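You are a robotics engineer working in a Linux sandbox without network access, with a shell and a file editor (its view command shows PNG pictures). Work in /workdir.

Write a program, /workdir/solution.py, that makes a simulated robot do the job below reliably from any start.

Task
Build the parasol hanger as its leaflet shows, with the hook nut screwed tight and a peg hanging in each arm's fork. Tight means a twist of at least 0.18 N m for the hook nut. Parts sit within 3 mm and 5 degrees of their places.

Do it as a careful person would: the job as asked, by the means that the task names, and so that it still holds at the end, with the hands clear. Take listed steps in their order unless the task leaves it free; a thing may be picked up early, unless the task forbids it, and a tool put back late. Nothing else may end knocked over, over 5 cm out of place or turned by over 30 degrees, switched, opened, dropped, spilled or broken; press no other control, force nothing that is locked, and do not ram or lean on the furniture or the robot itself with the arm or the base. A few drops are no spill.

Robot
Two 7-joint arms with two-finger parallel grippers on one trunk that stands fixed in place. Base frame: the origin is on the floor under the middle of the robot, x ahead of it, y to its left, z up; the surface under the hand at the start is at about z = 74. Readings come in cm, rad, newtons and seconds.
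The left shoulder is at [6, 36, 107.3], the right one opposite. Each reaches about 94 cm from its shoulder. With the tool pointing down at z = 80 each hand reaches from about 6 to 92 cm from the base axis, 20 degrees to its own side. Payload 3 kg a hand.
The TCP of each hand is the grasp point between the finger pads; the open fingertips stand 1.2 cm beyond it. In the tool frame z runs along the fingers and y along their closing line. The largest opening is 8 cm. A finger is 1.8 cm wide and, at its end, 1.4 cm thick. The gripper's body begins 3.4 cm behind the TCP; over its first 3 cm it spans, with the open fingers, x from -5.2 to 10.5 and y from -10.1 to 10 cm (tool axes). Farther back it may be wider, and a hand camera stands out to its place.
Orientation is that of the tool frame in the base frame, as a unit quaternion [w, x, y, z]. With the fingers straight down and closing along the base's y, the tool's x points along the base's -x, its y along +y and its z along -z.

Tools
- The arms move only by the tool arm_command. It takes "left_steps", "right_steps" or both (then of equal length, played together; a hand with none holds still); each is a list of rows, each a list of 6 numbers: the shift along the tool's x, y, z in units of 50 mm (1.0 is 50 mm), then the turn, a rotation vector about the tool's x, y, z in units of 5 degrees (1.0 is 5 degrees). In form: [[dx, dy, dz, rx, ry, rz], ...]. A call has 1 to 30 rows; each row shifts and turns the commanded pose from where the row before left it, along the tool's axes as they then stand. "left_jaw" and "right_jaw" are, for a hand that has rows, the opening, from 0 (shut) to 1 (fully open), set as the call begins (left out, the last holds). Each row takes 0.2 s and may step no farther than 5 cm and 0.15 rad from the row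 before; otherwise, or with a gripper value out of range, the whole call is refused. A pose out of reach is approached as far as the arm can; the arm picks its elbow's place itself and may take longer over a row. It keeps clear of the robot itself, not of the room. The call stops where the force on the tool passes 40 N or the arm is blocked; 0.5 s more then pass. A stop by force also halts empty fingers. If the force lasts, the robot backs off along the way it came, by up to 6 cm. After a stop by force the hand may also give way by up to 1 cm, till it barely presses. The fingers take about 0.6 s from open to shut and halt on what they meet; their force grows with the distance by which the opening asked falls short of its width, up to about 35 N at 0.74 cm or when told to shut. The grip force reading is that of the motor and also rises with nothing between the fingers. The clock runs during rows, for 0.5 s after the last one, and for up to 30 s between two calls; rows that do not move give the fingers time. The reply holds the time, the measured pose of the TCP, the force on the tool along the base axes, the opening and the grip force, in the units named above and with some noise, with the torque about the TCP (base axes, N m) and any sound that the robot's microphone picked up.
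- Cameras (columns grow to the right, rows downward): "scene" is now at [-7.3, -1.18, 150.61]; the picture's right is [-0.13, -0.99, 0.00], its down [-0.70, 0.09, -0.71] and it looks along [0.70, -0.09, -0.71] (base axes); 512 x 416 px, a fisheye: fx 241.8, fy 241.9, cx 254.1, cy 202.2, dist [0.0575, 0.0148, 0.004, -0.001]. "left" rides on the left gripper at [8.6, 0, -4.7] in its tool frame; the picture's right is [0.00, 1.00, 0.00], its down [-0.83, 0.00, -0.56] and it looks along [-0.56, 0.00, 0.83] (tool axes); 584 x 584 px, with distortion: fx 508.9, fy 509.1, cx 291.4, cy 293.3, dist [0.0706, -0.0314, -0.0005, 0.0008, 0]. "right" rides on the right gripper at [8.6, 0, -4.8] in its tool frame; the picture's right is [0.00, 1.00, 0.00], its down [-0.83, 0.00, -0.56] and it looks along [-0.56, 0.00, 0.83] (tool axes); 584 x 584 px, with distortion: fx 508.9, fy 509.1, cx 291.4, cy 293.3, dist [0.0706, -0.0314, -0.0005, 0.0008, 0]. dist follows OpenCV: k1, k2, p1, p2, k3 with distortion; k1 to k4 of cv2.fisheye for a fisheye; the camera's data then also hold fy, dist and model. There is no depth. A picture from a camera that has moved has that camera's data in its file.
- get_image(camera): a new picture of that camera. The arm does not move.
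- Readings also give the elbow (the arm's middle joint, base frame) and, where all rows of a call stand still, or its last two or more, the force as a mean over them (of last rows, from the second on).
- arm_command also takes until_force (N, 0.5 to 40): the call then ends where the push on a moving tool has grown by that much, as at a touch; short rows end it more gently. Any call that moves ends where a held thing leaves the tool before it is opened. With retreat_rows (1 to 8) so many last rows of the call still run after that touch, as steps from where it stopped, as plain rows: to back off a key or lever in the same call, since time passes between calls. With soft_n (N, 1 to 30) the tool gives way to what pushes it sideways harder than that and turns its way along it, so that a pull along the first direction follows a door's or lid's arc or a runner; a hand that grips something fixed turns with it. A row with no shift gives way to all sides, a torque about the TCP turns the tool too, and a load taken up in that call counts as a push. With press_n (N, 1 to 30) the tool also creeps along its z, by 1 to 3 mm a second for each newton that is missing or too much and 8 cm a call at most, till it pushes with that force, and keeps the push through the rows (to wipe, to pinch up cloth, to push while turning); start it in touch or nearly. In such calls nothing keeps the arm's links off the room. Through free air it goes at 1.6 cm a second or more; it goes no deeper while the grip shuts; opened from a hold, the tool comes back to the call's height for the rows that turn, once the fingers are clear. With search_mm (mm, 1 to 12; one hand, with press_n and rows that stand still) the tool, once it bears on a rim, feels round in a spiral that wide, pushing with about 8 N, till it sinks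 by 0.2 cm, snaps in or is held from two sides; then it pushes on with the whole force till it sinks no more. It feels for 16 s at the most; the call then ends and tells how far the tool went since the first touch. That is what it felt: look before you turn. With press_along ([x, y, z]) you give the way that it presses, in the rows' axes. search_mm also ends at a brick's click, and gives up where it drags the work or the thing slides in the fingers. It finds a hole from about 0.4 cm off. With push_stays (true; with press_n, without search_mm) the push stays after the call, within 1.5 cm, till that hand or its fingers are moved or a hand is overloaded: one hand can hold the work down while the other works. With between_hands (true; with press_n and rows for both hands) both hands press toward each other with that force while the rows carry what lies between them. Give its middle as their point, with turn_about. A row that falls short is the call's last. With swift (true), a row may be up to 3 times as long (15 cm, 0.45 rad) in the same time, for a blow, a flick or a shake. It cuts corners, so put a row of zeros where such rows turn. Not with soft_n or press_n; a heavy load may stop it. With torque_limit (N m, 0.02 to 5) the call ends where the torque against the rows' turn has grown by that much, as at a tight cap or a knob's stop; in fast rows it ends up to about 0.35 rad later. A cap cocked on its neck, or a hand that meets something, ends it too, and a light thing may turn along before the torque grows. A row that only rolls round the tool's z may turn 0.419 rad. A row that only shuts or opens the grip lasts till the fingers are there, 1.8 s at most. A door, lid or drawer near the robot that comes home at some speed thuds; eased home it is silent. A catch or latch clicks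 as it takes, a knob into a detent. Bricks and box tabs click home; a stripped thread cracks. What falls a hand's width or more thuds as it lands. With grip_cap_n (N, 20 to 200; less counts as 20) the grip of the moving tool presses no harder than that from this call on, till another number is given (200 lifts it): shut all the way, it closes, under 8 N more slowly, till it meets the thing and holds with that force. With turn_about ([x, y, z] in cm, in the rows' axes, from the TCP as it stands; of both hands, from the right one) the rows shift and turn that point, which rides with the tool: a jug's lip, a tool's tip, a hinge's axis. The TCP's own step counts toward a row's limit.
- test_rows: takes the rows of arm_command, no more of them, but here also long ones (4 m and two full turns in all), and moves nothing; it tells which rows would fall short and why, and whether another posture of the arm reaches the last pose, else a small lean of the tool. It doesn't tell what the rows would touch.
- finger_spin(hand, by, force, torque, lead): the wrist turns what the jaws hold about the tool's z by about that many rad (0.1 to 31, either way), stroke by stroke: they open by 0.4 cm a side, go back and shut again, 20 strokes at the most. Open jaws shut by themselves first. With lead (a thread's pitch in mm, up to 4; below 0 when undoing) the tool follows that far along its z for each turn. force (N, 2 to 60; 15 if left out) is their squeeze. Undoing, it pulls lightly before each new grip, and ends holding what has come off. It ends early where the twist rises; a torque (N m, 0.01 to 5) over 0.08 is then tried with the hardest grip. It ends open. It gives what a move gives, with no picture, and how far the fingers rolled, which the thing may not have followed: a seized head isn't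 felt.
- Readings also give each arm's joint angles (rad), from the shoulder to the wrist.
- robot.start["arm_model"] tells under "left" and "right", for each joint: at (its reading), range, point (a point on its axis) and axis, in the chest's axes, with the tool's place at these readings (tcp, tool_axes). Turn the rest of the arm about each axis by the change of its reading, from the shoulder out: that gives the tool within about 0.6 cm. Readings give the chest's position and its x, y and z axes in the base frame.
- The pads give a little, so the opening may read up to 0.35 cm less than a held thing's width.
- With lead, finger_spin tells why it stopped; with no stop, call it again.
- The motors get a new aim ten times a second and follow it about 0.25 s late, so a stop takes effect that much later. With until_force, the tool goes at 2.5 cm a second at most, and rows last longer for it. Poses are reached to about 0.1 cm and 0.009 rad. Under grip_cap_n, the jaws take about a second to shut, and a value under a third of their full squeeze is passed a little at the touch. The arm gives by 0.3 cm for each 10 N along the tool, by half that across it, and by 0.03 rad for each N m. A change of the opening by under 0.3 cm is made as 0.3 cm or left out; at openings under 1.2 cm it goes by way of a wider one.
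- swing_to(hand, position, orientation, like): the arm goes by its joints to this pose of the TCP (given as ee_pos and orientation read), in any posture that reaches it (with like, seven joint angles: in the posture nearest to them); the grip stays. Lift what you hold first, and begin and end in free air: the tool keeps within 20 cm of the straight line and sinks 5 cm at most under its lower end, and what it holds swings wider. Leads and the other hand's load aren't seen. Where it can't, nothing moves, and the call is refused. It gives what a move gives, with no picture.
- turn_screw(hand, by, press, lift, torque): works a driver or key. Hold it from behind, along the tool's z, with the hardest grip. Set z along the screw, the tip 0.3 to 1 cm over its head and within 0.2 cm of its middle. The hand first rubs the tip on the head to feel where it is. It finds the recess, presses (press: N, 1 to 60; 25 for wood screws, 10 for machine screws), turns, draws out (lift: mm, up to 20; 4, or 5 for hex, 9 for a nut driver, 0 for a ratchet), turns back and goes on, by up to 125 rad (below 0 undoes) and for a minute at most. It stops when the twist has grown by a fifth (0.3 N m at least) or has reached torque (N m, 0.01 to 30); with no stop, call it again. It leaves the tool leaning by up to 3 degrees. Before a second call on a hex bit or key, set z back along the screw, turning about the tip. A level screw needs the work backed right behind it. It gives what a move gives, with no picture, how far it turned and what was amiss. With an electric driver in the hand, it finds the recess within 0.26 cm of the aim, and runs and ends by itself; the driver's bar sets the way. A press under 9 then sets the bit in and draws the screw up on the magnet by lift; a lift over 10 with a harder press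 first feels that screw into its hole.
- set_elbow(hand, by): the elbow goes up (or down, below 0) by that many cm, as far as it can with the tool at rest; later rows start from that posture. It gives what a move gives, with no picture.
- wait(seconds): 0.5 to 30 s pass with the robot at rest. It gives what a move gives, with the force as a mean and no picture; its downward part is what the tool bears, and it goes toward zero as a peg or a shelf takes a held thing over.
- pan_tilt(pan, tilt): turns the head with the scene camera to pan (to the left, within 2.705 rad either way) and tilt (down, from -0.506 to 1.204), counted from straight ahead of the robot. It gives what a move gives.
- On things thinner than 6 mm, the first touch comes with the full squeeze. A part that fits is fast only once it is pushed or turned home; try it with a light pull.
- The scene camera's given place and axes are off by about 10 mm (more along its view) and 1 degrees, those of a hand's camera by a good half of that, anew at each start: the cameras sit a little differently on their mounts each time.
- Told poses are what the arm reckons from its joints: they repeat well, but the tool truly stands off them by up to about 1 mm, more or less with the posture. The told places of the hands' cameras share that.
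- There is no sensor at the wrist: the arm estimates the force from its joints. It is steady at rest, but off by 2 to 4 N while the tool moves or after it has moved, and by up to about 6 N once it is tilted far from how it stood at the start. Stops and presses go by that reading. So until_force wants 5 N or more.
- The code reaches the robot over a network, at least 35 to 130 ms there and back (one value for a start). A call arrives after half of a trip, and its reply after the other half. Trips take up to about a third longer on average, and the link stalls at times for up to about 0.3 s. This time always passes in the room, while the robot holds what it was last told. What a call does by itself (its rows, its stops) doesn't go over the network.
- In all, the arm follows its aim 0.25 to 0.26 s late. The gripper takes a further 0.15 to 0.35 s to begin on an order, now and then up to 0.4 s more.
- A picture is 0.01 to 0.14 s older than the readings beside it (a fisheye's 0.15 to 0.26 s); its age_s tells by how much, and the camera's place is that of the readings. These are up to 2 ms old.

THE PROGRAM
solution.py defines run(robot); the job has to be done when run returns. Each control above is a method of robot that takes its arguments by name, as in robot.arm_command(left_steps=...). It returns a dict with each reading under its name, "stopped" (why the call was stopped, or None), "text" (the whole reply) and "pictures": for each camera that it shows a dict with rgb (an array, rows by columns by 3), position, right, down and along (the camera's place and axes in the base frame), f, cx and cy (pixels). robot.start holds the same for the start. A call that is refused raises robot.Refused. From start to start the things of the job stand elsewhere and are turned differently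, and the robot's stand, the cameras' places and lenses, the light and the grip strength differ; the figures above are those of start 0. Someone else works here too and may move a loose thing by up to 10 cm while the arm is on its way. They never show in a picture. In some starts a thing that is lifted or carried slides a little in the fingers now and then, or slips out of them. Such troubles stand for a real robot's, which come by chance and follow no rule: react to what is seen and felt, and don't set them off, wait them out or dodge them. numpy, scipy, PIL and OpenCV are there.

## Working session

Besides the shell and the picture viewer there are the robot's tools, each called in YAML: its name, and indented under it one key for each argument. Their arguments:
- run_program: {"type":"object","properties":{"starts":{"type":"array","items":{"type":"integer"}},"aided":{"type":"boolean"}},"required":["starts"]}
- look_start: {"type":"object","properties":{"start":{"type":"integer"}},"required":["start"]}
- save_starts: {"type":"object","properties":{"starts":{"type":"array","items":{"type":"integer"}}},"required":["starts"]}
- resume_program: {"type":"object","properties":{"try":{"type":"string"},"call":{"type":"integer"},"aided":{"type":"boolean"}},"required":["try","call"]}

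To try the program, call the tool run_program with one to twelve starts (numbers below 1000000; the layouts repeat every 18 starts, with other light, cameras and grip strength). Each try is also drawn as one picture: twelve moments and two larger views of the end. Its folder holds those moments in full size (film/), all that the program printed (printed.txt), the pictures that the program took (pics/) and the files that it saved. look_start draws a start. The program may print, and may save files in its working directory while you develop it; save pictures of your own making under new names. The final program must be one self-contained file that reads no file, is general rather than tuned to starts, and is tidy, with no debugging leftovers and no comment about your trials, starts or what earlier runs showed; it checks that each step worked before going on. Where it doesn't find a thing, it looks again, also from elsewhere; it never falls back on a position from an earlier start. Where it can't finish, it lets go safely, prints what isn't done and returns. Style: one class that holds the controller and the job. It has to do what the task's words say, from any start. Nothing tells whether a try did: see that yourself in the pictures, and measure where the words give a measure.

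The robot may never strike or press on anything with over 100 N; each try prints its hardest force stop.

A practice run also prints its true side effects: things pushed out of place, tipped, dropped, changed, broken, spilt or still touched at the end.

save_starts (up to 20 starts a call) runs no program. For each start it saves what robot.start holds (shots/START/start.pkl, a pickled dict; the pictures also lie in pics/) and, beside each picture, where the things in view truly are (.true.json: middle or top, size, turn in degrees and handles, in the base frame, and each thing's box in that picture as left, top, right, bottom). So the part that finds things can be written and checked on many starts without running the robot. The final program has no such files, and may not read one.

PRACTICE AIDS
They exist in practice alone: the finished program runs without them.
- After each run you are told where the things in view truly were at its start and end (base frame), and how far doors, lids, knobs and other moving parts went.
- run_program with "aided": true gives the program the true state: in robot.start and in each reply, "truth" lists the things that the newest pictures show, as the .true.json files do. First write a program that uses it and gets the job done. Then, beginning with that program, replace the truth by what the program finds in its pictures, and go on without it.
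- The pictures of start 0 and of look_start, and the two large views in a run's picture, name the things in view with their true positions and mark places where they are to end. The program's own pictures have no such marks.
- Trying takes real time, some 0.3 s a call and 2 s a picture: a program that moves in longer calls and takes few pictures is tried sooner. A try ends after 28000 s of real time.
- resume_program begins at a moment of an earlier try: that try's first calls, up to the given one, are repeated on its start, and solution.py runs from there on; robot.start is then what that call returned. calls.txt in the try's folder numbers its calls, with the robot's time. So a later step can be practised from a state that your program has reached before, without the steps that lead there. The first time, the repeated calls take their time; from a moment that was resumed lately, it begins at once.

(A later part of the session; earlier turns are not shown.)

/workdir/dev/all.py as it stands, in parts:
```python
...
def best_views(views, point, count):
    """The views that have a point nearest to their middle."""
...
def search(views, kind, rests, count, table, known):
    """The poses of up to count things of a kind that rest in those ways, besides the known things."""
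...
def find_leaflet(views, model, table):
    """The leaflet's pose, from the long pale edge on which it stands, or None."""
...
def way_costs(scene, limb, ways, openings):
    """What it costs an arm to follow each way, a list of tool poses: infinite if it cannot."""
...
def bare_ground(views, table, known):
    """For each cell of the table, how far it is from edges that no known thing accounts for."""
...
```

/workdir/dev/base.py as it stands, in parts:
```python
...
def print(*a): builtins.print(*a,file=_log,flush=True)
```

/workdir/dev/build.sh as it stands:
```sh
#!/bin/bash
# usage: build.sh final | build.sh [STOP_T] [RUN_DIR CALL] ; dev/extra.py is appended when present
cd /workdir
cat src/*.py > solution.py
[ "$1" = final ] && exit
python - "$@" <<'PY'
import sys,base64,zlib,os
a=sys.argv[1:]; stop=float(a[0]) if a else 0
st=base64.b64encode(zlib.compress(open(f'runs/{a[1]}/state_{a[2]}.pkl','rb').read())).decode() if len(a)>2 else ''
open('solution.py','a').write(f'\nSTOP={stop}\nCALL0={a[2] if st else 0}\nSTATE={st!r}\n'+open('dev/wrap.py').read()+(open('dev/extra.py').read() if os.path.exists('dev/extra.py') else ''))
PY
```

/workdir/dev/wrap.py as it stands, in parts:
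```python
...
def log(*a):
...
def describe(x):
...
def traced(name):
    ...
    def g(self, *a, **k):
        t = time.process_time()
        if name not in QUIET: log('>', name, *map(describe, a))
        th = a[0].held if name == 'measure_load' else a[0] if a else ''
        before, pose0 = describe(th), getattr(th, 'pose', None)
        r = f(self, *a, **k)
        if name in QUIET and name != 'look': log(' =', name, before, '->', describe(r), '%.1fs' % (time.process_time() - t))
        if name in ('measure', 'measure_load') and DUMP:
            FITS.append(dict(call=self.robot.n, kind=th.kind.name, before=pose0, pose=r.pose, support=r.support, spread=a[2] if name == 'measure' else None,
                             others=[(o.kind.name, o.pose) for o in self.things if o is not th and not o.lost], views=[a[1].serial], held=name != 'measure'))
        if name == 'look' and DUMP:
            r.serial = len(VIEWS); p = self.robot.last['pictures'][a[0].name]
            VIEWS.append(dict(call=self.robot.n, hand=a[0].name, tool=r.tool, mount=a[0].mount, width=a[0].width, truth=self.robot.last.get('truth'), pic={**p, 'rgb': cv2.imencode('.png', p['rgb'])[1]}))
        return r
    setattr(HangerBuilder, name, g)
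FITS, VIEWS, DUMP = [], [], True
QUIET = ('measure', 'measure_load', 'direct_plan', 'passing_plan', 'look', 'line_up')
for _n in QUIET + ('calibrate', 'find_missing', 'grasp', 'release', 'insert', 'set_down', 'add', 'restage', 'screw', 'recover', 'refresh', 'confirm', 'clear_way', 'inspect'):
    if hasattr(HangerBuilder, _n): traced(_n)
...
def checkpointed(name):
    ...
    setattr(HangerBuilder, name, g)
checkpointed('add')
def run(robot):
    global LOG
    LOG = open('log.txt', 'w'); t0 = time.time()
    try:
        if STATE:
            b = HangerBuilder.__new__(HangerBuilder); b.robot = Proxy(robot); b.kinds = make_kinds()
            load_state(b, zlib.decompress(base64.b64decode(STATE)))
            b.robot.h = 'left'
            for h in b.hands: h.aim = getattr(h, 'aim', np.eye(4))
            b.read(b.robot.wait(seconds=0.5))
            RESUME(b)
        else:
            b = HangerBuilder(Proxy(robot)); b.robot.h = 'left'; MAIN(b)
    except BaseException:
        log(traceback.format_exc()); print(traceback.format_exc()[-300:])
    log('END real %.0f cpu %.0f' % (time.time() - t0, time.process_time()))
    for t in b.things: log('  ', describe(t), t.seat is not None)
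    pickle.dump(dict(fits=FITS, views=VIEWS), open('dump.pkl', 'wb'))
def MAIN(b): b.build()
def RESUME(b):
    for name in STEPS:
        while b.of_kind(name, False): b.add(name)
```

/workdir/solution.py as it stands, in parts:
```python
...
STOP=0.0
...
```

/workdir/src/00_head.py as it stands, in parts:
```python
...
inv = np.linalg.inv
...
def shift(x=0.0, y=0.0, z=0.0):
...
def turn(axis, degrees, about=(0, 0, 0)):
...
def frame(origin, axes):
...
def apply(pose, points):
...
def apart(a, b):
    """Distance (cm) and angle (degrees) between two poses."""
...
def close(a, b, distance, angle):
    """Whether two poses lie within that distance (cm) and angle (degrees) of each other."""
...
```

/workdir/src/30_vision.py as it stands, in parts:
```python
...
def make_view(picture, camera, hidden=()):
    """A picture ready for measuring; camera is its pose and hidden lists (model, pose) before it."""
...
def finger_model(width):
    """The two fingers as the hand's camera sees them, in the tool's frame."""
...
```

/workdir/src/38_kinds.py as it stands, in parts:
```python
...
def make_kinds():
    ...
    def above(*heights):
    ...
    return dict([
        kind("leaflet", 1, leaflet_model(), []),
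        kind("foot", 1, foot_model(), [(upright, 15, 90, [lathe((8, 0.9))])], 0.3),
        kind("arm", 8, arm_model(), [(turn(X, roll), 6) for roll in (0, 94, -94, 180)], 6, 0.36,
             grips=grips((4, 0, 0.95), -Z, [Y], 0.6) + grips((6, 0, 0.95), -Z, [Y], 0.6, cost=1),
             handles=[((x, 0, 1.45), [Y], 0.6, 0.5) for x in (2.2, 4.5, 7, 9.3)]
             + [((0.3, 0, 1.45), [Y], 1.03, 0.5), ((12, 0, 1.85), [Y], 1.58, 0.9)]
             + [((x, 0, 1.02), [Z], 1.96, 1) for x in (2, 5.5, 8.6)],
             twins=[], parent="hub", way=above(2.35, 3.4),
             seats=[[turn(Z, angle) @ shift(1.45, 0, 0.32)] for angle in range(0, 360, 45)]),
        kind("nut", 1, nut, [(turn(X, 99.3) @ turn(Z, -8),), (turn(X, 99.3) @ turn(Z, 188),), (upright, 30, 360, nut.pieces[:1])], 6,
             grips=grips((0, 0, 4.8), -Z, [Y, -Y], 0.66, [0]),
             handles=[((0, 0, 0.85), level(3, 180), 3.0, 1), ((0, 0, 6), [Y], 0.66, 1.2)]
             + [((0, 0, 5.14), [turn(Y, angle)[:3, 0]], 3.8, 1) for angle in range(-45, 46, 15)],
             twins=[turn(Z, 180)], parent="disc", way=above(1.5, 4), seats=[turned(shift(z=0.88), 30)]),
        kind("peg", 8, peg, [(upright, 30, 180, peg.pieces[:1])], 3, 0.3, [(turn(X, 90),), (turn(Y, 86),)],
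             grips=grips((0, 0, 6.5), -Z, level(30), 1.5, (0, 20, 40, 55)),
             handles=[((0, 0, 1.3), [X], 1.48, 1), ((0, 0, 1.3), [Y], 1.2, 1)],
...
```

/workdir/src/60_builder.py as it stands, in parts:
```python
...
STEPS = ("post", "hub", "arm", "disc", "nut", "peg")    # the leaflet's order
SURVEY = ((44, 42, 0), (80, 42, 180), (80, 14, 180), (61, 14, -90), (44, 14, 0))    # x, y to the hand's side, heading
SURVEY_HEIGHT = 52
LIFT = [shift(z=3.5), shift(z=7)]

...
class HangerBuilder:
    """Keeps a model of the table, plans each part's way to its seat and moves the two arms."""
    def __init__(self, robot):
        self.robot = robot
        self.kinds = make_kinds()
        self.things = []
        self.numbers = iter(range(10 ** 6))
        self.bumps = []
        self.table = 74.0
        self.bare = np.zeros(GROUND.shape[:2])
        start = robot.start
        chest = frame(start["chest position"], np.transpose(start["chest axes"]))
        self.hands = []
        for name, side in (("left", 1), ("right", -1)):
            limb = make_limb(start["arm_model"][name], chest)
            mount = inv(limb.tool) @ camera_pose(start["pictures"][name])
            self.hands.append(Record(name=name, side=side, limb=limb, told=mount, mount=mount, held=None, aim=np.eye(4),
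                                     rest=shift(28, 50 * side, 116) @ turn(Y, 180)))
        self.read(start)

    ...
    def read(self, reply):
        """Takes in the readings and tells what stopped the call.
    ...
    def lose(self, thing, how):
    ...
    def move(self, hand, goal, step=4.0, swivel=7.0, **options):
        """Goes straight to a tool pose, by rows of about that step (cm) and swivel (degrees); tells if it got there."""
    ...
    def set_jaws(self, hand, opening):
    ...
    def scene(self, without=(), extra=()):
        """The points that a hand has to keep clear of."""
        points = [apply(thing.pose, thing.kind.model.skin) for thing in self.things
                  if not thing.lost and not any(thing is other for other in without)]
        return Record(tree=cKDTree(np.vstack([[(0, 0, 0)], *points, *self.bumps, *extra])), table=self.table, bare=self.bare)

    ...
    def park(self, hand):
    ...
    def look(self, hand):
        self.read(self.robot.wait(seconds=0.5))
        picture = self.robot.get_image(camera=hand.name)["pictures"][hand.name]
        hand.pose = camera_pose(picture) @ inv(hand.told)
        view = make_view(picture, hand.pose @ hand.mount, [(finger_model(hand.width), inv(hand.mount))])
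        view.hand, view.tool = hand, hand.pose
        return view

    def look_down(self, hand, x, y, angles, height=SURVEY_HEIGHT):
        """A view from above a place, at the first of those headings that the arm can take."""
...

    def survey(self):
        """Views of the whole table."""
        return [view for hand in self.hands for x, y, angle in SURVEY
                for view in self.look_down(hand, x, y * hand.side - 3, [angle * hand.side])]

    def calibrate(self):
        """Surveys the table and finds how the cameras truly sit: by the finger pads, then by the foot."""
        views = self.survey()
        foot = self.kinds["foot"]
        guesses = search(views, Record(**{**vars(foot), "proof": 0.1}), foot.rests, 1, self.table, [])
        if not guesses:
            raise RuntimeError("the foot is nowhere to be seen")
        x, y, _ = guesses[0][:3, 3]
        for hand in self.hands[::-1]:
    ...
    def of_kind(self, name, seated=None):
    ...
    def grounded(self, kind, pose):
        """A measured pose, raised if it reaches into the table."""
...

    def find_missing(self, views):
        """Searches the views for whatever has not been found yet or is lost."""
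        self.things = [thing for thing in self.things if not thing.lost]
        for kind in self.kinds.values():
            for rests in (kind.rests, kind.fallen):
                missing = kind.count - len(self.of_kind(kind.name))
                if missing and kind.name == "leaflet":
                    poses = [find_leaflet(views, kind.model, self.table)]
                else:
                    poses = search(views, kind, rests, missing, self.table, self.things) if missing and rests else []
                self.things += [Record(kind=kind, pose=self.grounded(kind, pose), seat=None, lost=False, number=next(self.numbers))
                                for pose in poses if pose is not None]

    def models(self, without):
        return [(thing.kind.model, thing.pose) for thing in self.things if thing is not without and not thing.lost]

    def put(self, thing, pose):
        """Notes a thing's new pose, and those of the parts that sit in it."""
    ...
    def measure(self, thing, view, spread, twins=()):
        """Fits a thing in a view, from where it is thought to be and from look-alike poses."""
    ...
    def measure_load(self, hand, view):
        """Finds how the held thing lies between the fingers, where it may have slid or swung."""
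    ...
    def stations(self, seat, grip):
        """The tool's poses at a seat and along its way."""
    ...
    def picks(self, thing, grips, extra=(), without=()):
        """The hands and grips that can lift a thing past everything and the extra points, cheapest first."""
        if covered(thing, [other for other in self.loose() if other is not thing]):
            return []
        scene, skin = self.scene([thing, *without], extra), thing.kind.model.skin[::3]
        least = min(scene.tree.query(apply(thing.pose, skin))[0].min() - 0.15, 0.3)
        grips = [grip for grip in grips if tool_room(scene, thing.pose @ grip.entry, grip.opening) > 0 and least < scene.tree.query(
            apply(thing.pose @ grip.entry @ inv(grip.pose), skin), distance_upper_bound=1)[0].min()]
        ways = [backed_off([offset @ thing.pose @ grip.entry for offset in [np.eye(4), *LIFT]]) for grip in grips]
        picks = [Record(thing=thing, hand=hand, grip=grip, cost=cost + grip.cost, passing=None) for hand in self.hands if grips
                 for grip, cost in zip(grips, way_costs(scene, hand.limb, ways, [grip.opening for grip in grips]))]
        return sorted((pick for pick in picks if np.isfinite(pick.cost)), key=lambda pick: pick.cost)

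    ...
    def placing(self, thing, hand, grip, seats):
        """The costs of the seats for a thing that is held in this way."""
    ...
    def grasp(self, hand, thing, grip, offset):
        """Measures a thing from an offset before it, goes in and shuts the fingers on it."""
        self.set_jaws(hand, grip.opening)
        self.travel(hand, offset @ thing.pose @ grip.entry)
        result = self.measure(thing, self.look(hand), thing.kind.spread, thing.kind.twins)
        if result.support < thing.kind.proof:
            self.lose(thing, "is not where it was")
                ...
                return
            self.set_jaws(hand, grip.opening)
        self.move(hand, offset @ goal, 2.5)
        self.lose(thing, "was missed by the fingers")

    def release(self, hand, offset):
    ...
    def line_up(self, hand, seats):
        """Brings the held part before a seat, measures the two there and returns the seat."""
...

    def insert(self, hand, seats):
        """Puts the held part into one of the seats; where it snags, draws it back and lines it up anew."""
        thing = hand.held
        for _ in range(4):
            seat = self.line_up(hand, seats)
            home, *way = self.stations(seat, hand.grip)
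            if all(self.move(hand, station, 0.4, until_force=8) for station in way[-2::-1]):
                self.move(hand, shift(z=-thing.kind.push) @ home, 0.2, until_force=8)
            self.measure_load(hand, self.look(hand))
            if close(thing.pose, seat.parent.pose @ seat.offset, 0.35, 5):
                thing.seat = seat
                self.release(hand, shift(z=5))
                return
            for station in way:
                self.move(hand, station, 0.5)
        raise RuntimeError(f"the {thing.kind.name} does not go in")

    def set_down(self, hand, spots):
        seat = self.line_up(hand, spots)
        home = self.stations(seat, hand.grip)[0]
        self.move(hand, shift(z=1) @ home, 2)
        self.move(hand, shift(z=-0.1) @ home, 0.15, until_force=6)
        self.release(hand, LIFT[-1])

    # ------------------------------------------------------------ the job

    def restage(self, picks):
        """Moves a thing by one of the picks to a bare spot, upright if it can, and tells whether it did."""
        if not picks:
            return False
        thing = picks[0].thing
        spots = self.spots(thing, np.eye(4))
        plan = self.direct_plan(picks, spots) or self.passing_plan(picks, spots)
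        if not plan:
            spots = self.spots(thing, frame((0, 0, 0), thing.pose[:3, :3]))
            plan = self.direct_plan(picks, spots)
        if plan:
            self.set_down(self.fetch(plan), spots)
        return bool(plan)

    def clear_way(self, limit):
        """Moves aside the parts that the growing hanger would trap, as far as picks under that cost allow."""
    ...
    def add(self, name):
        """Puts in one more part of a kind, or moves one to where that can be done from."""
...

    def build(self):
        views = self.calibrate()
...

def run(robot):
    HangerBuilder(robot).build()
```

```bash
cd /workdir
python - <<'E'
p='/workdir/src/60_builder.py'; s=open(p).read()
def sub(a,b,new):
    global s
    i=s.index(a); j=s.index(b,i); s=s[:i]+new+s[j:]
def rep(a,b):
    global s
    assert a in s,a
    s=s.replace(a,b)
rep("        self.bumps = []\n","        self.failed = []    # tool poses at which a grasp went wrong\n")
rep("*points, *self.bumps, *extra","*points, *extra")
rep('''        view = make_view(picture, hand.pose @ hand.mount, [(finger_model(hand.width), inv(hand.mount))])
''','''        camera = hand.pose @ hand.mount
        view = make_view(picture, camera, [(finger_model(each.width), inv(camera) @ each.pose)
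                                           for each in self.hands if each is hand or each.held])
''')
sub('    def survey(self):','    def calibrate','''    def survey(self):
        """Views of the whole table, each time from other places."""
        dx, dy = SURVEY_SHIFTS[self.surveys % len(SURVEY_SHIFTS)]
        self.surveys += 1
        for hand in self.hands:
            self.set_jaws(hand, 8)
        return [view for hand in self.hands for x, y, angle in SURVEY
                for view in self.look_down(hand, x + dx, (y + dy) * hand.side - 3, [angle * hand.side + k for k in (0, 45, -45)])]

''')
rep("SURVEY_HEIGHT = 52\n","SURVEY_SHIFTS = ((0, 0), (-4, -5), (2, 6), (-9, 2))\nSURVEY_HEIGHT = 52\n")
rep("        self.table = 74.0\n","        self.surveys = 0\n        self.table = 74.0\n")
sub('    def find_missing(self','    def models(self','''    def seen(self, thing, views):
        """Whether views show a thing where it is thought to be."""
        results = (self.measure(thing, view, (0.4, 0.4, 0.4, 2, 2, 4))
                   for view in best_views(views, apply(thing.pose, thing.kind.model.middle), 4))
        return any(result.support > thing.kind.proof and result.count > 30 and close(result.pose, thing.pose, 1.2, 12) for result in results)

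    def find_foot(self, foot, views):
        """Follows the foot, with all that stands on it, to where views show it."""
        for pose in search(views, foot.kind, foot.kind.rests, 1, self.table, []):
            self.put(foot, min((pose @ turn(Z, angle) for angle in (0, 90, 180, 270)), key=lambda twin: apart(twin, foot.pose)[1]))
            foot.lost = False

    def check_hanger(self, views):
        """Marks as lost the parts that have left their seats, and no others."""
        for name in STEPS:
            for thing in self.of_kind(name, True):
                thing.lost = thing.seat.parent.lost or (thing.lost or name in ("arm", "peg")) and not self.seen(thing, views)

    def take_stock(self, views):
        """Checks the hanger against views of the table and finds all loose things anew."""
        self.things = [thing for thing in self.things if thing.seat or thing.kind.name not in STEPS]
        for foot in self.of_kind("foot"):
            self.find_foot(foot, views)
        self.check_hanger(views)
        self.things = [thing for thing in self.things if not thing.lost]
        for kind in self.kinds.values():
            for rests in (kind.rests, kind.fallen):
                missing = kind.count - len(self.of_kind(kind.name))
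                if missing and kind.name == "leaflet":
                    poses = [find_leaflet(views, kind.model, self.table)]
                else:
                    poses = search(views, kind, rests, missing, self.table, self.things) if missing and rests else []
                self.things += [Record(kind=kind, pose=self.grounded(kind, pose), seat=None, lost=False, number=next(self.numbers))
                                for pose in poses if pose is not None]
        self.bare = bare_ground(views, self.table, self.things)

''')
rep('''        picks = [Record(thing=thing, hand=hand, grip=grip, cost=cost + grip.cost, passing=None) for hand in self.hands if grips
                 for grip, cost in zip(grips, way_costs(scene, hand.limb, ways, [grip.opening for grip in grips]))]
''','''        costs = [grip.cost + 4 * sum(close(way[0], tool, 1.5, 10) for tool in self.failed) for grip, way in zip(grips, ways)]
        picks = [Record(thing=thing, hand=hand, grip=grip, cost=cost, passing=None) for hand in self.hands if grips
                 for grip, cost in zip(grips, costs + way_costs(scene, hand.limb, ways, [grip.opening for grip in grips]))]
''')
rep('''        self.move(hand, offset @ goal, 2.5)
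        self.lose(''','''        self.failed.append(goal)
        self.move(hand, offset @ goal, 2.5)
        self.lose(''')
sub('    def insert(self','    # ------------------------------------------------------------ the job','''    def insert(self, hand, seats):
        """Puts the held part into one of the seats; where it snags, draws it back and lines it up anew."""
        thing = hand.held
        for _ in range(4):
            thing.seat = seat = self.line_up(hand, seats)
            home, *way = self.stations(seat, hand.grip)
            if all(self.move(hand, station, 0.4, until_force=8) for station in way[-2::-1]):
                self.move(hand, shift(z=-thing.kind.push) @ home, 0.2, until_force=8)
            self.measure_load(hand, self.look(hand))
            if close(thing.pose, seat.parent.pose @ seat.offset, 0.35, 5):
                self.release(hand, shift(z=5))
                return self.confirm(hand, thing)
            for station in way:
                self.move(hand, station, 0.5)
            thing.seat = None
        raise RuntimeError(f"the {thing.kind.name} does not go in")

    def confirm(self, hand, thing):
        """Checks that a part which the hand has just left has stayed."""
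        result = self.measure(thing, self.look(hand), (0.3, 0.3, 0.3, 3, 3, 4))
        if result.support < thing.kind.proof or not close(result.pose, thing.pose, 0.8, 8):
            self.lose(thing, "did not stay where it was put")
        self.put(thing, result.pose)

    def set_down(self, hand, spots):
        thing, seat = hand.held, self.line_up(hand, spots)
        home = self.stations(seat, hand.grip)[0]
        self.move(hand, shift(z=1) @ home, 2)
        self.move(hand, shift(z=-0.1) @ home, 0.15, until_force=6)
        self.release(hand, LIFT[-1])
        self.confirm(hand, thing)

    def put_aside(self, hand):
        """Sets the held thing down on a bare spot, upright if it can."""
        thing = hand.held
        thing.seat = None
        for way in [np.eye(4)] + [way.pose for way in thing.kind.rests + thing.kind.fallen]:
            spots = self.spots(thing, frame((0, 0, 0), way[:3, :3]))
            if spots and np.isfinite(self.placing(thing, hand, hand.grip, spots).min()):
                return self.set_down(hand, spots)
        raise RuntimeError(f"there is no place to put the {thing.kind.name} down")

''')
sub('    def build(self):','def run(robot)','''    def wanting(self):
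        """The kinds of parts that are not all in yet, in the leaflet's order."""
        return [name for name in STEPS if len(self.of_kind(name, True)) < self.kinds[name].count]

    def inspect(self):
        """Looks the finished hanger over and tells whether every part is still in its seat."""
        x, y, _ = self.of_kind("foot")[0].pose[:3, 3]
        self.check_hanger([view for hand in self.hands for dx in (-9, 9)
                           for view in self.look_down(hand, x + dx, y + 9 * hand.side, [0, 90 * hand.side, 180])])
        return not any(thing.lost for thing in self.things)

    def work(self):
        """Does what is most urgent and tells whether the job is done."""
        wanting, laden = self.wanting(), [hand for hand in self.hands if hand.held]
        if laden:
            self.put_aside(laden[0])
        elif not self.things:
            self.take_stock(self.calibrate())
        elif any(thing.lost for thing in self.things) or wanting and not self.of_kind(wanting[0], False):
            self.take_stock(self.survey())
        elif wanting:
            if wanting[0] in ("post", "hub"):
                self.clear_way(99)
            self.add(wanting[0])
        else:
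            return self.inspect()
        return False

    def build(self):
        for _ in range(90):
            try:
                if self.work():
                    break
            except RuntimeError as mishap:
                print(f"Mishap: {mishap}")
        for hand in self.hands:
            self.park(hand)


''')
open(p,'w').write(s)
p='/workdir/src/38_kinds.py'; s=open(p).read()
rep('''twins=[], parent="hub", way=above(2.35, 3.4),''','''twins=[], parent="hub", way=above(2.35, 3.4), push=0.05,''')
rep("shift(1.45, 0, 0.32)]","shift(1.5, 0, 0.32)]")
open(p,'w').write(s)
p='/workdir/dev/wrap.py'; s=open(p).read()
rep("'find_missing',","'take_stock', 'put_aside', 'survey',")
rep("checkpointed('add')","checkpointed('work')\n_print = print\ndef print(*a, **k):\n    if not k: log('!!!', *a)\n    _print(*a, **k)")
sub("def MAIN(b): b.build()","def RESUME","def MAIN(b): b.build()\n")
s=s[:s.index("def RESUME")]+"def RESUME(b): b.build()\n"
rep("    for t in b.things: log('  ', describe(t), t.seat is not None)","    for t in b.things: log('  ', describe(t), t.seat is not None, t.lost)")
rep("        if name == 'look' and DUMP:","        if name == 'take_stock': log('   STOCK table %.2f' % self.table, *[describe(t) + ('*' if t.seat else '') for t in self.things])\n        if name == 'look' and DUMP:")
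open(p,'w').write(s)
E
cat > dev/extra.py <<'E'
_add=HangerBuilder.add
def _a(self,name):
    if name=='nut': raise KeyboardInterrupt
    _add(self,name)
HangerBuilder.add=_a
E
dev/build.sh 2500; python -c "import solution"
```

```text
(no output)
```

run_program:
  starts: [10,17,1,2,7,14]
  aided: true

```text
start 10: the program ran to its end; ended at 696 s after 354 calls; force stops 0; side effects: pa arm5 is still touched; picture: runs/015_start10/film.png
truly, at the start (base frame, cm): parasol post middle [73.0, 24.6, 83.1], turned -42.0 degrees; parasol hub middle [37.3, 18.5, 75.2], turned -90.0 degrees; locking disc middle [76.2, 6.1, 74.4], turned 83.0 degrees; parasol arm middle [37.6, 34.6, 75.1], turned 10.0 degrees; hanging peg middle [68.2, -17.9, 78.6], turned -71.0 degrees; parasol arm middle [45.5, 27.8, 75.4], turned -178.0 degrees; hanging peg middle [69.6, -21.9, 78.6], turned -71.0 degrees; parasol arm middle [82.2, 31.5, 75.1], turned 15.0 degrees; hanging peg middle [70.9, -25.8, 78.6], turned -71.0 degrees; parasol arm middle [37.2, 3.8, 75.1], turned -100.0 degrees; hanging peg middle [72.3, -29.8, 78.6], turned -71.0 degrees; parasol arm middle [42.9, 6.4, 75.1], turned -96.0 degrees; hanging peg middle [72.4, -16.5, 78.6], turned -71.0 degrees; parasol arm middle [47.2, -24.3, 75.9], turned 111.0 degrees; hanging peg middle [73.7, -20.4, 78.6], turned -71.0 degrees; parasol arm middle [47.4, -15.9, 75.9], turned -67.0 degrees
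truly, at the end (base frame, cm): parasol post middle [61.1, 6.0, 84.3], turned -90.0 degrees; parasol hub middle [61.2, 6.0, 90.3], turned 0.0 degrees; locking disc middle [30.8, -7.9, 74.4], turned -9.0 degrees; parasol arm middle [69.8, 6.0, 89.9], turned 0.0 degrees; hanging peg middle [68.2, -17.9, 78.6], turned -71.0 degrees; parasol arm middle [45.5, 27.8, 75.4], turned -178.0 degrees; hanging peg middle [69.6, -21.9, 78.6], turned -71.0 degrees; parasol arm middle [82.2, 31.5, 75.1], turned 15.0 degrees; hanging peg middle [70.9, -25.8, 78.6], turned -71.0 degrees; parasol arm middle [37.2, 3.8, 75.1], turned -100.0 degrees; hanging peg middle [72.3, -29.8, 78.6], turned -71.0 degrees; parasol arm middle [28.8, -50.0, 111.3], turned 0.0 degrees; hanging peg middle [72.4, -16.5, 78.6], turned -71.0 degrees; parasol arm middle [47.2, -24.3, 75.9], turned 110.0 degrees; hanging peg middle [73.7, -20.4, 78.6], turned -71.0 degrees; parasol arm middle [67.3, 12.1, 90.0], turned 45.0 degrees
ut the arm down
Mishap: there is no place to put the arm down
Mishap: there is no place to put the arm down
Mishap: there is no place to put the arm down
Mishap: there is no place to put the arm down
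Mishap: there is no place to put the arm down
Mishap: there is no place to put the arm down
Mishap: there is no place to put the arm down
Mishap: there is no place to put the arm down
Mishap: there is no place to put the arm down
Mishap: there is no place to put the arm down
Mishap: there is no place to put the arm down
Mishap: there is no place to put the arm down
Mishap: there is no place to put the arm down
Mishap: there is no place to put the arm down
Mishap: there is no place to put the arm down
Mishap: there is no place to put the arm down
Mishap: there is no place to put the arm down
Mishap: there is no place to put the arm down
Mishap: there is no place to put the arm down
Mishap: there is no place to put the arm down
Mishap: there is no place to put the arm down
Mishap: there is no place to put the arm down
Mishap: there is no place to put the arm down
Mishap: there is no place to put the arm down
Mishap: there is no place to put the arm down
Mishap: there is no place to put the arm down
Mishap: there is no place to put the arm down
Mishap: there is no place to put the arm down
Mishap: there is no place to put the arm down
Mishap: there is no place to put the arm down
Mishap: there is no place to put the arm down
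Mishap: there is no place to put the arm down
Mishap: there is no place to put the arm down
Mishap: there is no place to put the arm down
Mishap: there is no place to put the arm down
Mishap: there is no place to put the arm down
Mishap: there is no place to put the arm down
Mishap: there is no place to put the arm down
Mishap: there is no place to put the arm down
Mishap: there is no place to put the arm down
Mishap: there is no place to put the arm down
Mishap: there is no place to put the arm down
Mishap: there is no place to put the arm down
Mishap: there is no place to put the arm down
Mishap: there is no place to put the arm down
Mishap: there is no place to put the arm down
Mishap: there is no place to put the arm down
Mishap: there is no place to put the arm down
Mishap: there is no place to put the arm down
Mishap: there is no place to put the arm down
Mishap: there is no place to put the arm down
Mishap: there is no place to put the arm down
Mishap: there is no place to put the arm down
Mishap: there is no place to put the arm down

start 17: the program ran to its end; ended at 1061 s after 648 calls; force stops 0; side effects: none; picture: runs/015_start17/film.png
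truly, at the start (base frame, cm): parasol post middle [63.5, 32.2, 83.1], turned 176.0 degrees; parasol hub middle [79.3, 19.9, 75.2], turned -96.0 degrees; locking disc middle [71.1, 12.5, 74.4], turned -85.0 degrees; parasol arm middle [36.0, 20.8, 75.1], turned 173.0 degrees; hanging peg middle [70.7, -25.1, 78.6], turned -87.0 degrees; parasol arm middle [46.6, -12.5, 75.1], turned 1.0 degrees; hanging peg middle [70.9, -29.3, 78.6], turned -87.0 degrees; parasol arm middle [50.6, -2.1, 75.1], turned 88.0 degrees; hanging peg middle [71.1, -33.5, 78.6], turned -87.0 degrees; parasol arm middle [46.9, 23.7, 75.1], turned -85.0 degrees; hanging peg middle [71.3, -37.7, 78.6], turned -87.0 degrees; parasol arm middle [37.6, -22.1, 75.1], turned 171.0 degrees; hanging peg middle [75.1, -24.9, 78.6], turned -87.0 degrees; parasol arm middle [57.1, -29.6, 75.9], turned -91.0 degrees; hanging peg middle [75.3, -29.1, 78.6], turned -87.0 degrees; parasol arm middle [87.2, -36.1, 75.1], turned -5.0 degrees
truly, at the end (base frame, cm): parasol post middle [66.0, -4.0, 84.3], turned 180.0 degrees; parasol hub middle [66.0, -4.0, 90.2], turned -90.0 degrees; locking disc middle [66.0, -4.1, 91.9], turned 136.0 degrees; parasol arm middle [60.0, 2.1, 90.4], turned 135.0 degrees; hanging peg middle [70.7, -25.1, 78.6], turned -87.0 degrees; parasol arm middle [72.0, -10.1, 90.4], turned -45.0 degrees; hanging peg middle [70.9, -29.3, 78.6], turned -87.0 degrees; parasol arm middle [66.1, 4.6, 90.3], turned 90.0 degrees; hanging peg middle [71.1, -33.5, 78.6], turned -87.0 degrees; parasol arm middle [65.9, -12.6, 90.3], turned -90.0 degrees; hanging peg middle [71.3, -37.7, 78.6], turned -87.0 degrees; parasol arm middle [59.9, -10.0, 90.4], turned -135.0 degrees; hanging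 peg middle [75.1, -24.9, 78.6], turned -87.0 degrees; parasol arm middle [74.6, -4.1, 90.3], turned 0.0 degrees; hanging peg middle [75.3, -29.1, 78.6], turned -87.0 degrees; parasol arm middle [72.1, 2.0, 90.4], turned 45.0 degrees
Mishap: the nut did not stay where it was put
Mishap: the arm does not go in
File "solution.py", line 1527, in g
    return f(self, *a, **k)
  File "solution.py", line 1427, in work
    self.add(wanting[0])
    ~~~~~~~~^^^^^^^^^^^^
  File "solution.py", line 1556, in _a
    if name=='nut': raise KeyboardInterrupt
                    ^^^^^^^^^^^^^^^^^^^^^^^
KeyboardInterrupt

start 1: the program ran to its end; ended at 1188 s after 703 calls; force stops 0; side effects: none; picture: runs/015_start1/film.png
truly, at the start (base frame, cm): parasol post middle [73.3, 24.8, 83.1], turned 79.0 degrees; parasol hub middle [81.8, 16.9, 75.2], turned -166.0 degrees; locking disc middle [79.6, 7.3, 74.4], turned -29.0 degrees; parasol arm middle [64.3, 34.8, 75.3], turned -5.0 degrees; hanging peg middle [70.0, -13.4, 78.6], turned -75.0 degrees; parasol arm middle [39.0, 28.3, 75.4], turned 166.0 degrees; hanging peg middle [71.0, -17.5, 78.6], turned -75.0 degrees; parasol arm middle [63.8, 48.2, 75.1], turned 56.0 degrees; hanging peg middle [72.1, -21.6, 78.6], turned -75.0 degrees; parasol arm middle [45.5, 13.6, 75.1], turned 23.0 degrees; hanging peg middle [73.1, -25.6, 78.6], turned -75.0 degrees; parasol arm middle [54.7, -16.8, 75.9], turned -102.0 degrees; hanging peg middle [74.2, -12.3, 78.6], turned -75.0 degrees; parasol arm middle [44.0, 5.9, 75.1], turned -175.0 degrees; hanging peg middle [75.3, -16.4, 78.6], turned -75.0 degrees; parasol arm middle [61.8, -8.3, 75.9], turned 94.0 degrees
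truly, at the end (base frame, cm): parasol post middle [66.0, 11.0, 84.3], turned -180.0 degrees; parasol hub middle [41.2, -29.6, 75.2], turned -135.0 degrees; locking disc middle [30.8, 2.8, 74.4], turned -40.0 degrees; parasol arm middle [35.2, -35.7, 75.3], turned -135.0 degrees; hanging peg middle [70.0, -13.4, 78.6], turned -75.0 degrees; parasol arm middle [33.6, 19.2, 75.1], turned 45.0 degrees; hanging peg middle [71.0, -17.5, 78.6], turned -75.0 degrees; parasol arm middle [41.3, -38.2, 75.4], turned -90.0 degrees; hanging peg middle [72.1, -21.6, 78.6], turned -75.0 degrees; parasol arm middle [41.2, -21.0, 75.4], turned 90.0 degrees; hanging peg middle [73.1, -25.6, 78.6], turned -75.0 degrees; parasol arm middle [32.6, -29.6, 75.4], turned -180.0 degrees; hanging peg middle [74.2, -12.3, 78.6], turned -75.0 degrees; parasol arm middle [47.3, -23.5, 75.3], turned 45.0 degrees; hanging peg middle [75.3, -16.4, 78.6], turned -75.0 degrees; parasol arm middle [49.8, -29.5, 75.4], turned 0.0 degrees
Mishap: the hub did not stay where it was put
Mishap: the hub is not where it was
Mishap: the hub is not where it was
Mishap: the arm does not go in
Mishap: the arm does not go in
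Mishap: the arm does not go in
Mishap: the arm does not go in
Mishap: the hub is not where it was
Mishap: no hub can be taken
Mishap: no hub can be taken
Mishap: no hub can be taken
Mishap: no hub can be taken
Mishap: no hub can be taken
Mishap: no hub can be taken
Mishap: no hub can be taken
Mishap: no hub can be taken
Mishap: no hub can be taken
Mishap: no hub can be taken
Mishap: no hub can be taken
Mishap: no hub can be taken
Mishap: no hub can be taken
Mishap: no hub can be taken
Mishap: no hub can be taken
Mishap: no hub can be taken
Mishap: no hub can be taken
Mishap: no hub can be taken
Mishap: no hub can be taken
Mishap: no hub can be taken
Mishap: no hub can be taken
Mishap: no hub can be taken
Mishap: no hub can be taken
Mishap: no hub can be taken
Mishap: no hub can be taken
Mishap: no hub can be taken
Mishap: no hub can be taken
Mishap: no hub can be taken
Mishap: no hub can be taken
Mishap: no hub can be taken
Mishap: no hub can be taken
Mishap: no hub can be taken
Mishap: no hub can be taken
Mishap: no hub can be taken
Mishap: no hub can be taken
Mishap: no hub can be taken
Mishap: no hub can be taken
Mishap: no hub can be taken
Mishap: no hub can be taken
Mishap: no hub can be taken
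Mishap: no hub can be taken
Mishap: no hub can be taken
Mishap: no hub can be taken
Mishap: no hub can be taken
Mishap: no hub can be taken
Mishap: no hub can be taken
Mishap: no hub can be taken
Mishap: no hub can be taken
Mishap: no hub can be taken
Mishap: no hub can be taken
Mishap: no hub can be taken
Mishap: no hub can be taken
Mishap: no hub can be taken
Mishap: no hub can be taken
Mishap: no hub can be taken
Mishap: no hub can be taken
Mishap: no hub can be taken
Mishap: no hub can be taken
Mishap: no hub can be taken
Mishap: no hub can be taken
Mishap: no hub can be taken
Mishap: no hub can be taken
Mishap: no hub can be taken
Mishap: no hub can be taken
Mishap: no hub can be taken

start 2: the program ran to its end; ended at 1575 s after 902 calls; force stops 0; side effects: none; picture: runs/015_start2/film.png
truly, at the start (base frame, cm): parasol post middle [74.3, 32.9, 83.9], turned 103.0 degrees; parasol hub middle [84.2, 28.6, 75.2], turned -103.0 degrees; locking disc middle [73.4, 16.9, 74.4], turned -179.0 degrees; parasol arm middle [39.0, 22.2, 75.1], turned 13.0 degrees; hanging peg middle [73.5, -15.7, 78.6], turned -97.0 degrees; parasol arm middle [38.8, 7.1, 75.1], turned 150.0 degrees; hanging peg middle [73.1, -19.9, 78.6], turned -97.0 degrees; parasol arm middle [75.8, 8.5, 74.7], turned -113.0 degrees; hanging peg middle [72.6, -24.1, 78.6], turned -97.0 degrees; parasol arm middle [62.1, 31.2, 75.1], turned -79.0 degrees; hanging peg middle [72.1, -28.2, 78.6], turned -97.0 degrees; parasol arm middle [38.7, -1.3, 75.1], turned -7.0 degrees; hanging peg middle [77.9, -16.2, 78.6], turned -97.0 degrees; parasol arm middle [40.3, -25.5, 74.7], turned -114.0 degrees; hanging peg middle [77.4, -20.4, 78.6], turned -97.0 degrees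; parasol arm middle [54.1, -24.0, 75.9], turned -84.0 degrees
truly, at the end (base frame, cm): parasol post middle [61.0, 1.0, 84.3], turned -179.0 degrees; parasol hub middle [61.0, 1.0, 90.2], turned -88.0 degrees; locking disc middle [61.1, 1.0, 91.9], turned -167.0 degrees; parasol arm middle [60.6, 9.6, 90.3], turned 92.0 degrees; hanging peg middle [73.5, -15.7, 78.6], turned -97.0 degrees; parasol arm middle [55.2, -5.4, 90.4], turned -133.0 degrees; hanging peg middle [73.1, -19.9, 78.6], turned -97.0 degrees; parasol arm middle [54.7, 6.8, 90.4], turned 138.0 degrees; hanging peg middle [72.6, -24.1, 78.6], turned -97.0 degrees; parasol arm middle [52.4, 0.6, 90.3], turned -178.0 degrees; hanging peg middle [72.1, -28.2, 78.6], turned -97.0 degrees; parasol arm middle [61.4, -7.6, 90.3], turned -88.0 degrees; hanging peg middle [77.9, -16.2, 78.6], turned -97.0 degrees; parasol arm middle [66.8, 7.3, 90.4], turned 48.0 degrees; hanging peg middle [77.4, -20.4, 78.6], turned -97.0 degrees; parasol arm middle [69.6, 1.4, 90.3], turned 3.0 degrees
Mishap: the arm slipped out of the left hand
Mishap: the arm slipped out of the right hand
Mishap: the arm slipped out of the left hand
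Mishap: the arm did not stay where it was put
Mishap: the arm does not go in
Mishap: the arm does not go in
Mishap: the arm does not go in
Mishap: the arm does not go in
Mishap: the disc slipped out of the left hand
File "solution.py", line 1527, in g
    return f(self, *a, **k)
  File "solution.py", line 1427, in work
    self.add(wanting[0])
    ~~~~~~~~^^^^^^^^^^^^
  File "solution.py", line 1556, in _a
    if name=='nut': raise KeyboardInterrupt
                    ^^^^^^^^^^^^^^^^^^^^^^^
KeyboardInterrupt

start 7: the program ran to its end; ended at 1939 s after 1065 calls; force stops 0; side effects: pa arm7 is still touched; picture: runs/015_start7/film.png
truly, at the start (base frame, cm): parasol post middle [76.4, 18.7, 83.1], turned -77.0 degrees; parasol hub middle [55.2, 42.2, 75.2], turned 6.0 degrees; locking disc middle [84.2, 22.6, 74.4], turned -66.0 degrees; parasol arm middle [52.5, 5.2, 75.1], turned -100.0 degrees; hanging peg middle [72.7, -16.9, 78.6], turned -89.0 degrees; parasol arm middle [48.6, 26.3, 75.9], turned 68.0 degrees; hanging peg middle [72.7, -21.1, 78.6], turned -89.0 degrees; parasol arm middle [68.5, 13.0, 75.1], turned 176.0 degrees; hanging peg middle [72.8, -25.3, 78.6], turned -89.0 degrees; parasol arm middle [55.3, 23.6, 75.9], turned 68.0 degrees; hanging peg middle [72.8, -29.5, 78.6], turned -89.0 degrees; parasol arm middle [44.0, -26.3, 75.1], turned 59.0 degrees; hanging peg middle [77.1, -16.8, 78.6], turned -89.0 degrees; parasol arm middle [77.6, -37.1, 75.1], turned -172.0 degrees; hanging peg middle [77.1, -21.0, 78.6], turned -89.0 degrees; parasol arm middle [42.2, 5.8, 75.1], turned -77.0 degrees
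truly, at the end (base frame, cm): parasol post middle [66.0, 1.0, 84.3], turned -90.0 degrees; parasol hub middle [66.4, 1.0, 92.4], turned 137.0 degrees; locking disc middle [84.2, 22.6, 74.4], turned -66.0 degrees; parasol arm middle [39.0, -2.6, 75.1], turned -45.0 degrees; hanging peg middle [72.7, -16.9, 78.6], turned -89.0 degrees; parasol arm middle [36.2, 32.5, 75.1], turned -135.0 degrees; hanging peg middle [72.7, -21.1, 78.6], turned -89.0 degrees; parasol arm middle [56.4, -3.4, 75.0], turned 82.0 degrees; hanging peg middle [72.8, -25.3, 78.6], turned -89.0 degrees; parasol arm middle [30.8, 10.9, 75.1], turned -90.0 degrees; hanging peg middle [72.8, -29.5, 78.6], turned -89.0 degrees; parasol arm middle [44.0, -26.3, 75.1], turned 59.0 degrees; hanging peg middle [77.1, -16.8, 78.6], turned -89.0 degrees; parasol arm middle [52.5, -34.8, 75.1], turned 0.0 degrees; hanging peg middle [77.1, -21.0, 78.6], turned -89.0 degrees; parasol arm middle [31.3, 50.0, 114.9], turned 0.0 degrees
ut of the right hand
Mishap: the hub is not where it was
Mishap: the hub is not where it was
Mishap: the left hand met something on its way in
Mishap: the left hand met something as it drew back
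Mishap: the right hand met something on its way in
Mishap: the right hand met something as it drew back
Mishap: the right hand met something on its way in
Mishap: the right hand met something as it drew back
Mishap: the right hand met something on its way in
Mishap: the right hand met something as it drew back
Mishap: the left hand met something on its way in
Mishap: the left hand met something as it drew back
Mishap: the arm slipped out of the left hand
Mishap: the right hand met something on its way in
Mishap: the right hand met something as it drew back
Mishap: the left hand met something on its way in
Mishap: the left hand met something as it drew back
Mishap: the left hand met something on its way in
Mishap: the left hand met something as it drew back
Mishap: the left hand met something on its way in
Mishap: the left hand met something as it drew back
Mishap: the left hand met something on its way in
Mishap: the left hand met something as it drew back
Mishap: the hub is not where it was
Mishap: the hub is not where it was
Mishap: the right hand met something on its way in
Mishap: the right hand met something as it drew back
Mishap: the left hand met something on its way in
Mishap: the left hand met something as it drew back
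Mishap: the left hand met something on its way in
Mishap: the left hand met something as it drew back
Mishap: the hub is not where it was
Mishap: the left hand met something on its way in
Mishap: the left hand met something as it drew back
Mishap: the left hand met something on its way in
Mishap: the left hand met something as it drew back
Mishap: the left hand met something on its way in
Mishap: the left hand met something as it drew back
Mishap: the left hand met something on its way in
Mishap: the left hand met something as it drew back
Mishap: the left hand met something on its way in
Mishap: the left hand met something as it drew back
Mishap: the left hand met something on its way in
Mishap: the left hand met something as it drew back
Mishap: the left hand met something on its way in
Mishap: the left hand met something as it drew back
Mishap: the left hand met something on its way in
Mishap: the left hand met something as it drew back
Mishap: the left hand met something on its way in
Mishap: the left hand met something as it drew back

start 14: the program ran to its end; ended at 1018 s after 590 calls; force stops 1, the hardest at 40 N; side effects: none; picture: runs/015_start14/film.png
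truly, at the start (base frame, cm): parasol post middle [70.4, 7.7, 83.1], turned 153.0 degrees; parasol hub middle [46.0, 1.3, 75.2], turned -1.0 degrees; locking disc middle [73.9, -4.6, 74.4], turned -9.0 degrees; parasol arm middle [39.6, 28.4, 75.1], turned 29.0 degrees; hanging peg middle [69.5, -20.3, 78.6], turned -108.0 degrees; parasol arm middle [33.3, 7.1, 75.1], turned -144.0 degrees; hanging peg middle [68.1, -24.2, 78.6], turned -108.0 degrees; parasol arm middle [49.4, 29.0, 75.8], turned -86.0 degrees; hanging peg middle [66.8, -28.2, 78.6], turned -108.0 degrees; parasol arm middle [58.9, 8.0, 75.1], turned -177.0 degrees; hanging peg middle [65.5, -32.2, 78.6], turned -108.0 degrees; parasol arm middle [35.1, -8.6, 75.1], turned 170.0 degrees; hanging peg middle [73.6, -21.6, 78.6], turned -108.0 degrees; parasol arm middle [38.4, -23.6, 75.1], turned 119.0 degrees; hanging peg middle [72.3, -25.6, 78.6], turned -108.0 degrees; parasol arm middle [55.1, -25.7, 75.9], turned -95.0 degrees
truly, at the end (base frame, cm): parasol post middle [61.0, -4.0, 84.3], turned 0.0 degrees; parasol hub middle [61.0, -4.0, 90.2], turned -92.0 degrees; locking disc middle [60.9, -4.0, 91.9], turned -129.0 degrees; parasol arm middle [67.3, 1.9, 90.4], turned 43.0 degrees; hanging peg middle [69.5, -20.3, 78.6], turned -108.0 degrees; parasol arm middle [55.1, 2.2, 90.4], turned 133.0 degrees; hanging peg middle [68.1, -24.2, 78.6], turned -108.0 degrees; parasol arm middle [54.7, -9.9, 90.4], turned -137.0 degrees; hanging peg middle [66.8, -28.2, 78.6], turned -108.0 degrees; parasol arm middle [69.6, -4.3, 90.3], turned -2.0 degrees; hanging peg middle [65.5, -32.2, 78.6], turned -108.0 degrees; parasol arm middle [66.9, -10.3, 90.4], turned -47.0 degrees; hanging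 peg middle [73.6, -21.6, 78.6], turned -108.0 degrees; parasol arm middle [60.7, -12.6, 90.3], turned -92.0 degrees; hanging peg middle [72.3, -25.6, 78.6], turned -108.0 degrees; parasol arm middle [52.4, -3.7, 90.3], turned 178.0 degrees
Mishap: the disc was missed by the fingers
Mishap: the arm slipped out of the right hand
Mishap: the disc was missed by the fingers
Mishap: the arm slipped out of the right hand
Mishap: the arm does not go in
File "solution.py", line 1527, in g
    return f(self, *a, **k)
  File "solution.py", line 1427, in work
    self.add(wanting[0])
    ~~~~~~~~^^^^^^^^^^^^
  File "solution.py", line 1556, in _a
    if name=='nut': raise KeyboardInterrupt
                    ^^^^^^^^^^^^^^^^^^^^^^^
KeyboardInterrupt
```

```bash
cd /workdir; python - <<'E'
p='/workdir/dev/wrap.py'; s=open(p).read()
s=s.replace("    if not k: log('!!!', *a)\n    _print(*a, **k)","    if not k: log('!!!', *a); MISHAPS.append(a[0])\n    else: _print(*a, **k)\n    if not k and len(MISHAPS) > 5 and len(set(MISHAPS[-6:])) <= 2 and STOP: raise KeyboardInterrupt")
s=s.replace("FITS, VIEWS, DUMP = [], [], True","FITS, VIEWS, DUMP, MISHAPS = [], [], True, []")
s=s.replace("log(traceback.format_exc()); print(traceback.format_exc()[-300:])","log(traceback.format_exc()); _print(traceback.format_exc().strip().split('\\n')[-1][:150])")
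open(p,'w').write(s)
E
cat > dev/lg <<'E'
#!/bin/bash
# lg RUN FROM TO : log lines between two call numbers, shortened
awk -v a=$2 -v b=$3 '/^   #/{n=substr($1,2)+0} n>=a&&n<=b' /workdir/runs/$1/log.txt | grep -v -E "wait |pic (left|right)" | sed -E 's/ sd \[.*//; s/stopped in row ([0-9]+) \([a-z ]+\): the force on the tool changed.*/STOP\1/; s/arm_c //; s/until_force/uf/; s/ +/ /g' | cut -c1-${4:-210}
E
cat > dev/ms <<'E'
#!/bin/bash
# ms RUN... : mishaps with their call numbers
for r in "$@"; do echo "== $r"; awk '/^   #/{n=substr($1,2)+0} /^!!!/{sub("!!! Mishap: the ","");if($0!=last)printf "%d:%s; ", n, $0; last=$0} /^END/{print}' /workdir/runs/$r/log.txt | cut -c1-${W:-900}; done
E
chmod +x dev/lg dev/ms; dev/ms 015_start{10,17,1,2,7,14}
```

```text
== 015_start10
95:nut slipped out of the right hand; 143:nut is not where it was; 152:nut did not stay where it was put; 238:post does not go in; 352:arm is held so that it cannot be put in; 352:!!! Mishap: there is no place to put the arm down; END real 1127 cpu 449
== 015_start17
139:nut did not stay where it was put; 395:arm does not go in; 648:!!! File "solution.py", line 1527, in g; END real 1161 cpu 212
== 015_start1
102:hub did not stay where it was put; 172:hub is not where it was; 359:arm does not go in; 658:hub is not where it was; 702:!!! Mishap: no hub can be taken; END real 1515 cpu 458
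== 015_start2
58:arm slipped out of the left hand; 100:arm slipped out of the right hand; 287:arm slipped out of the left hand; 375:arm did not stay where it was put; 516:arm does not go in; 847:disc slipped out of the left hand; 902:!!! File "solution.py", line 1527, in g; END real 1672 cpu 299
== 015_start7
76:arm was missed by the fingers; 152:arm needs another grip than was planned; 258:hub is not where it was; 264:arm slipped out of the right hand; 312:hub is not where it was; 424:left hand met something on its way in; 425:left hand met something as it drew back; 445:right hand met something on its way in; 446:right hand met something as it drew back; 466:right hand met something on its way in; 467:right hand met something as it drew back; 486:right hand met something on its way in; 487:right hand met something as it drew back; 507:left hand met something on its way in; 508:left hand met something as it drew back; 509:arm slipped out of the left hand; 553:right hand met something on its way in; 554:right hand met something as it drew back; 576:left hand met something on its way in; 577:left hand met something as it drew back; 598:left hand met something on its way in; 599:left hand met s
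== 015_start14
57:disc was missed by the fingers; 99:arm slipped out of the right hand; 181:disc was missed by the fingers; 243:arm slipped out of the right hand; 351:arm does not go in; 590:!!! File "solution.py", line 1527, in g; END real 1060 cpu 213
```

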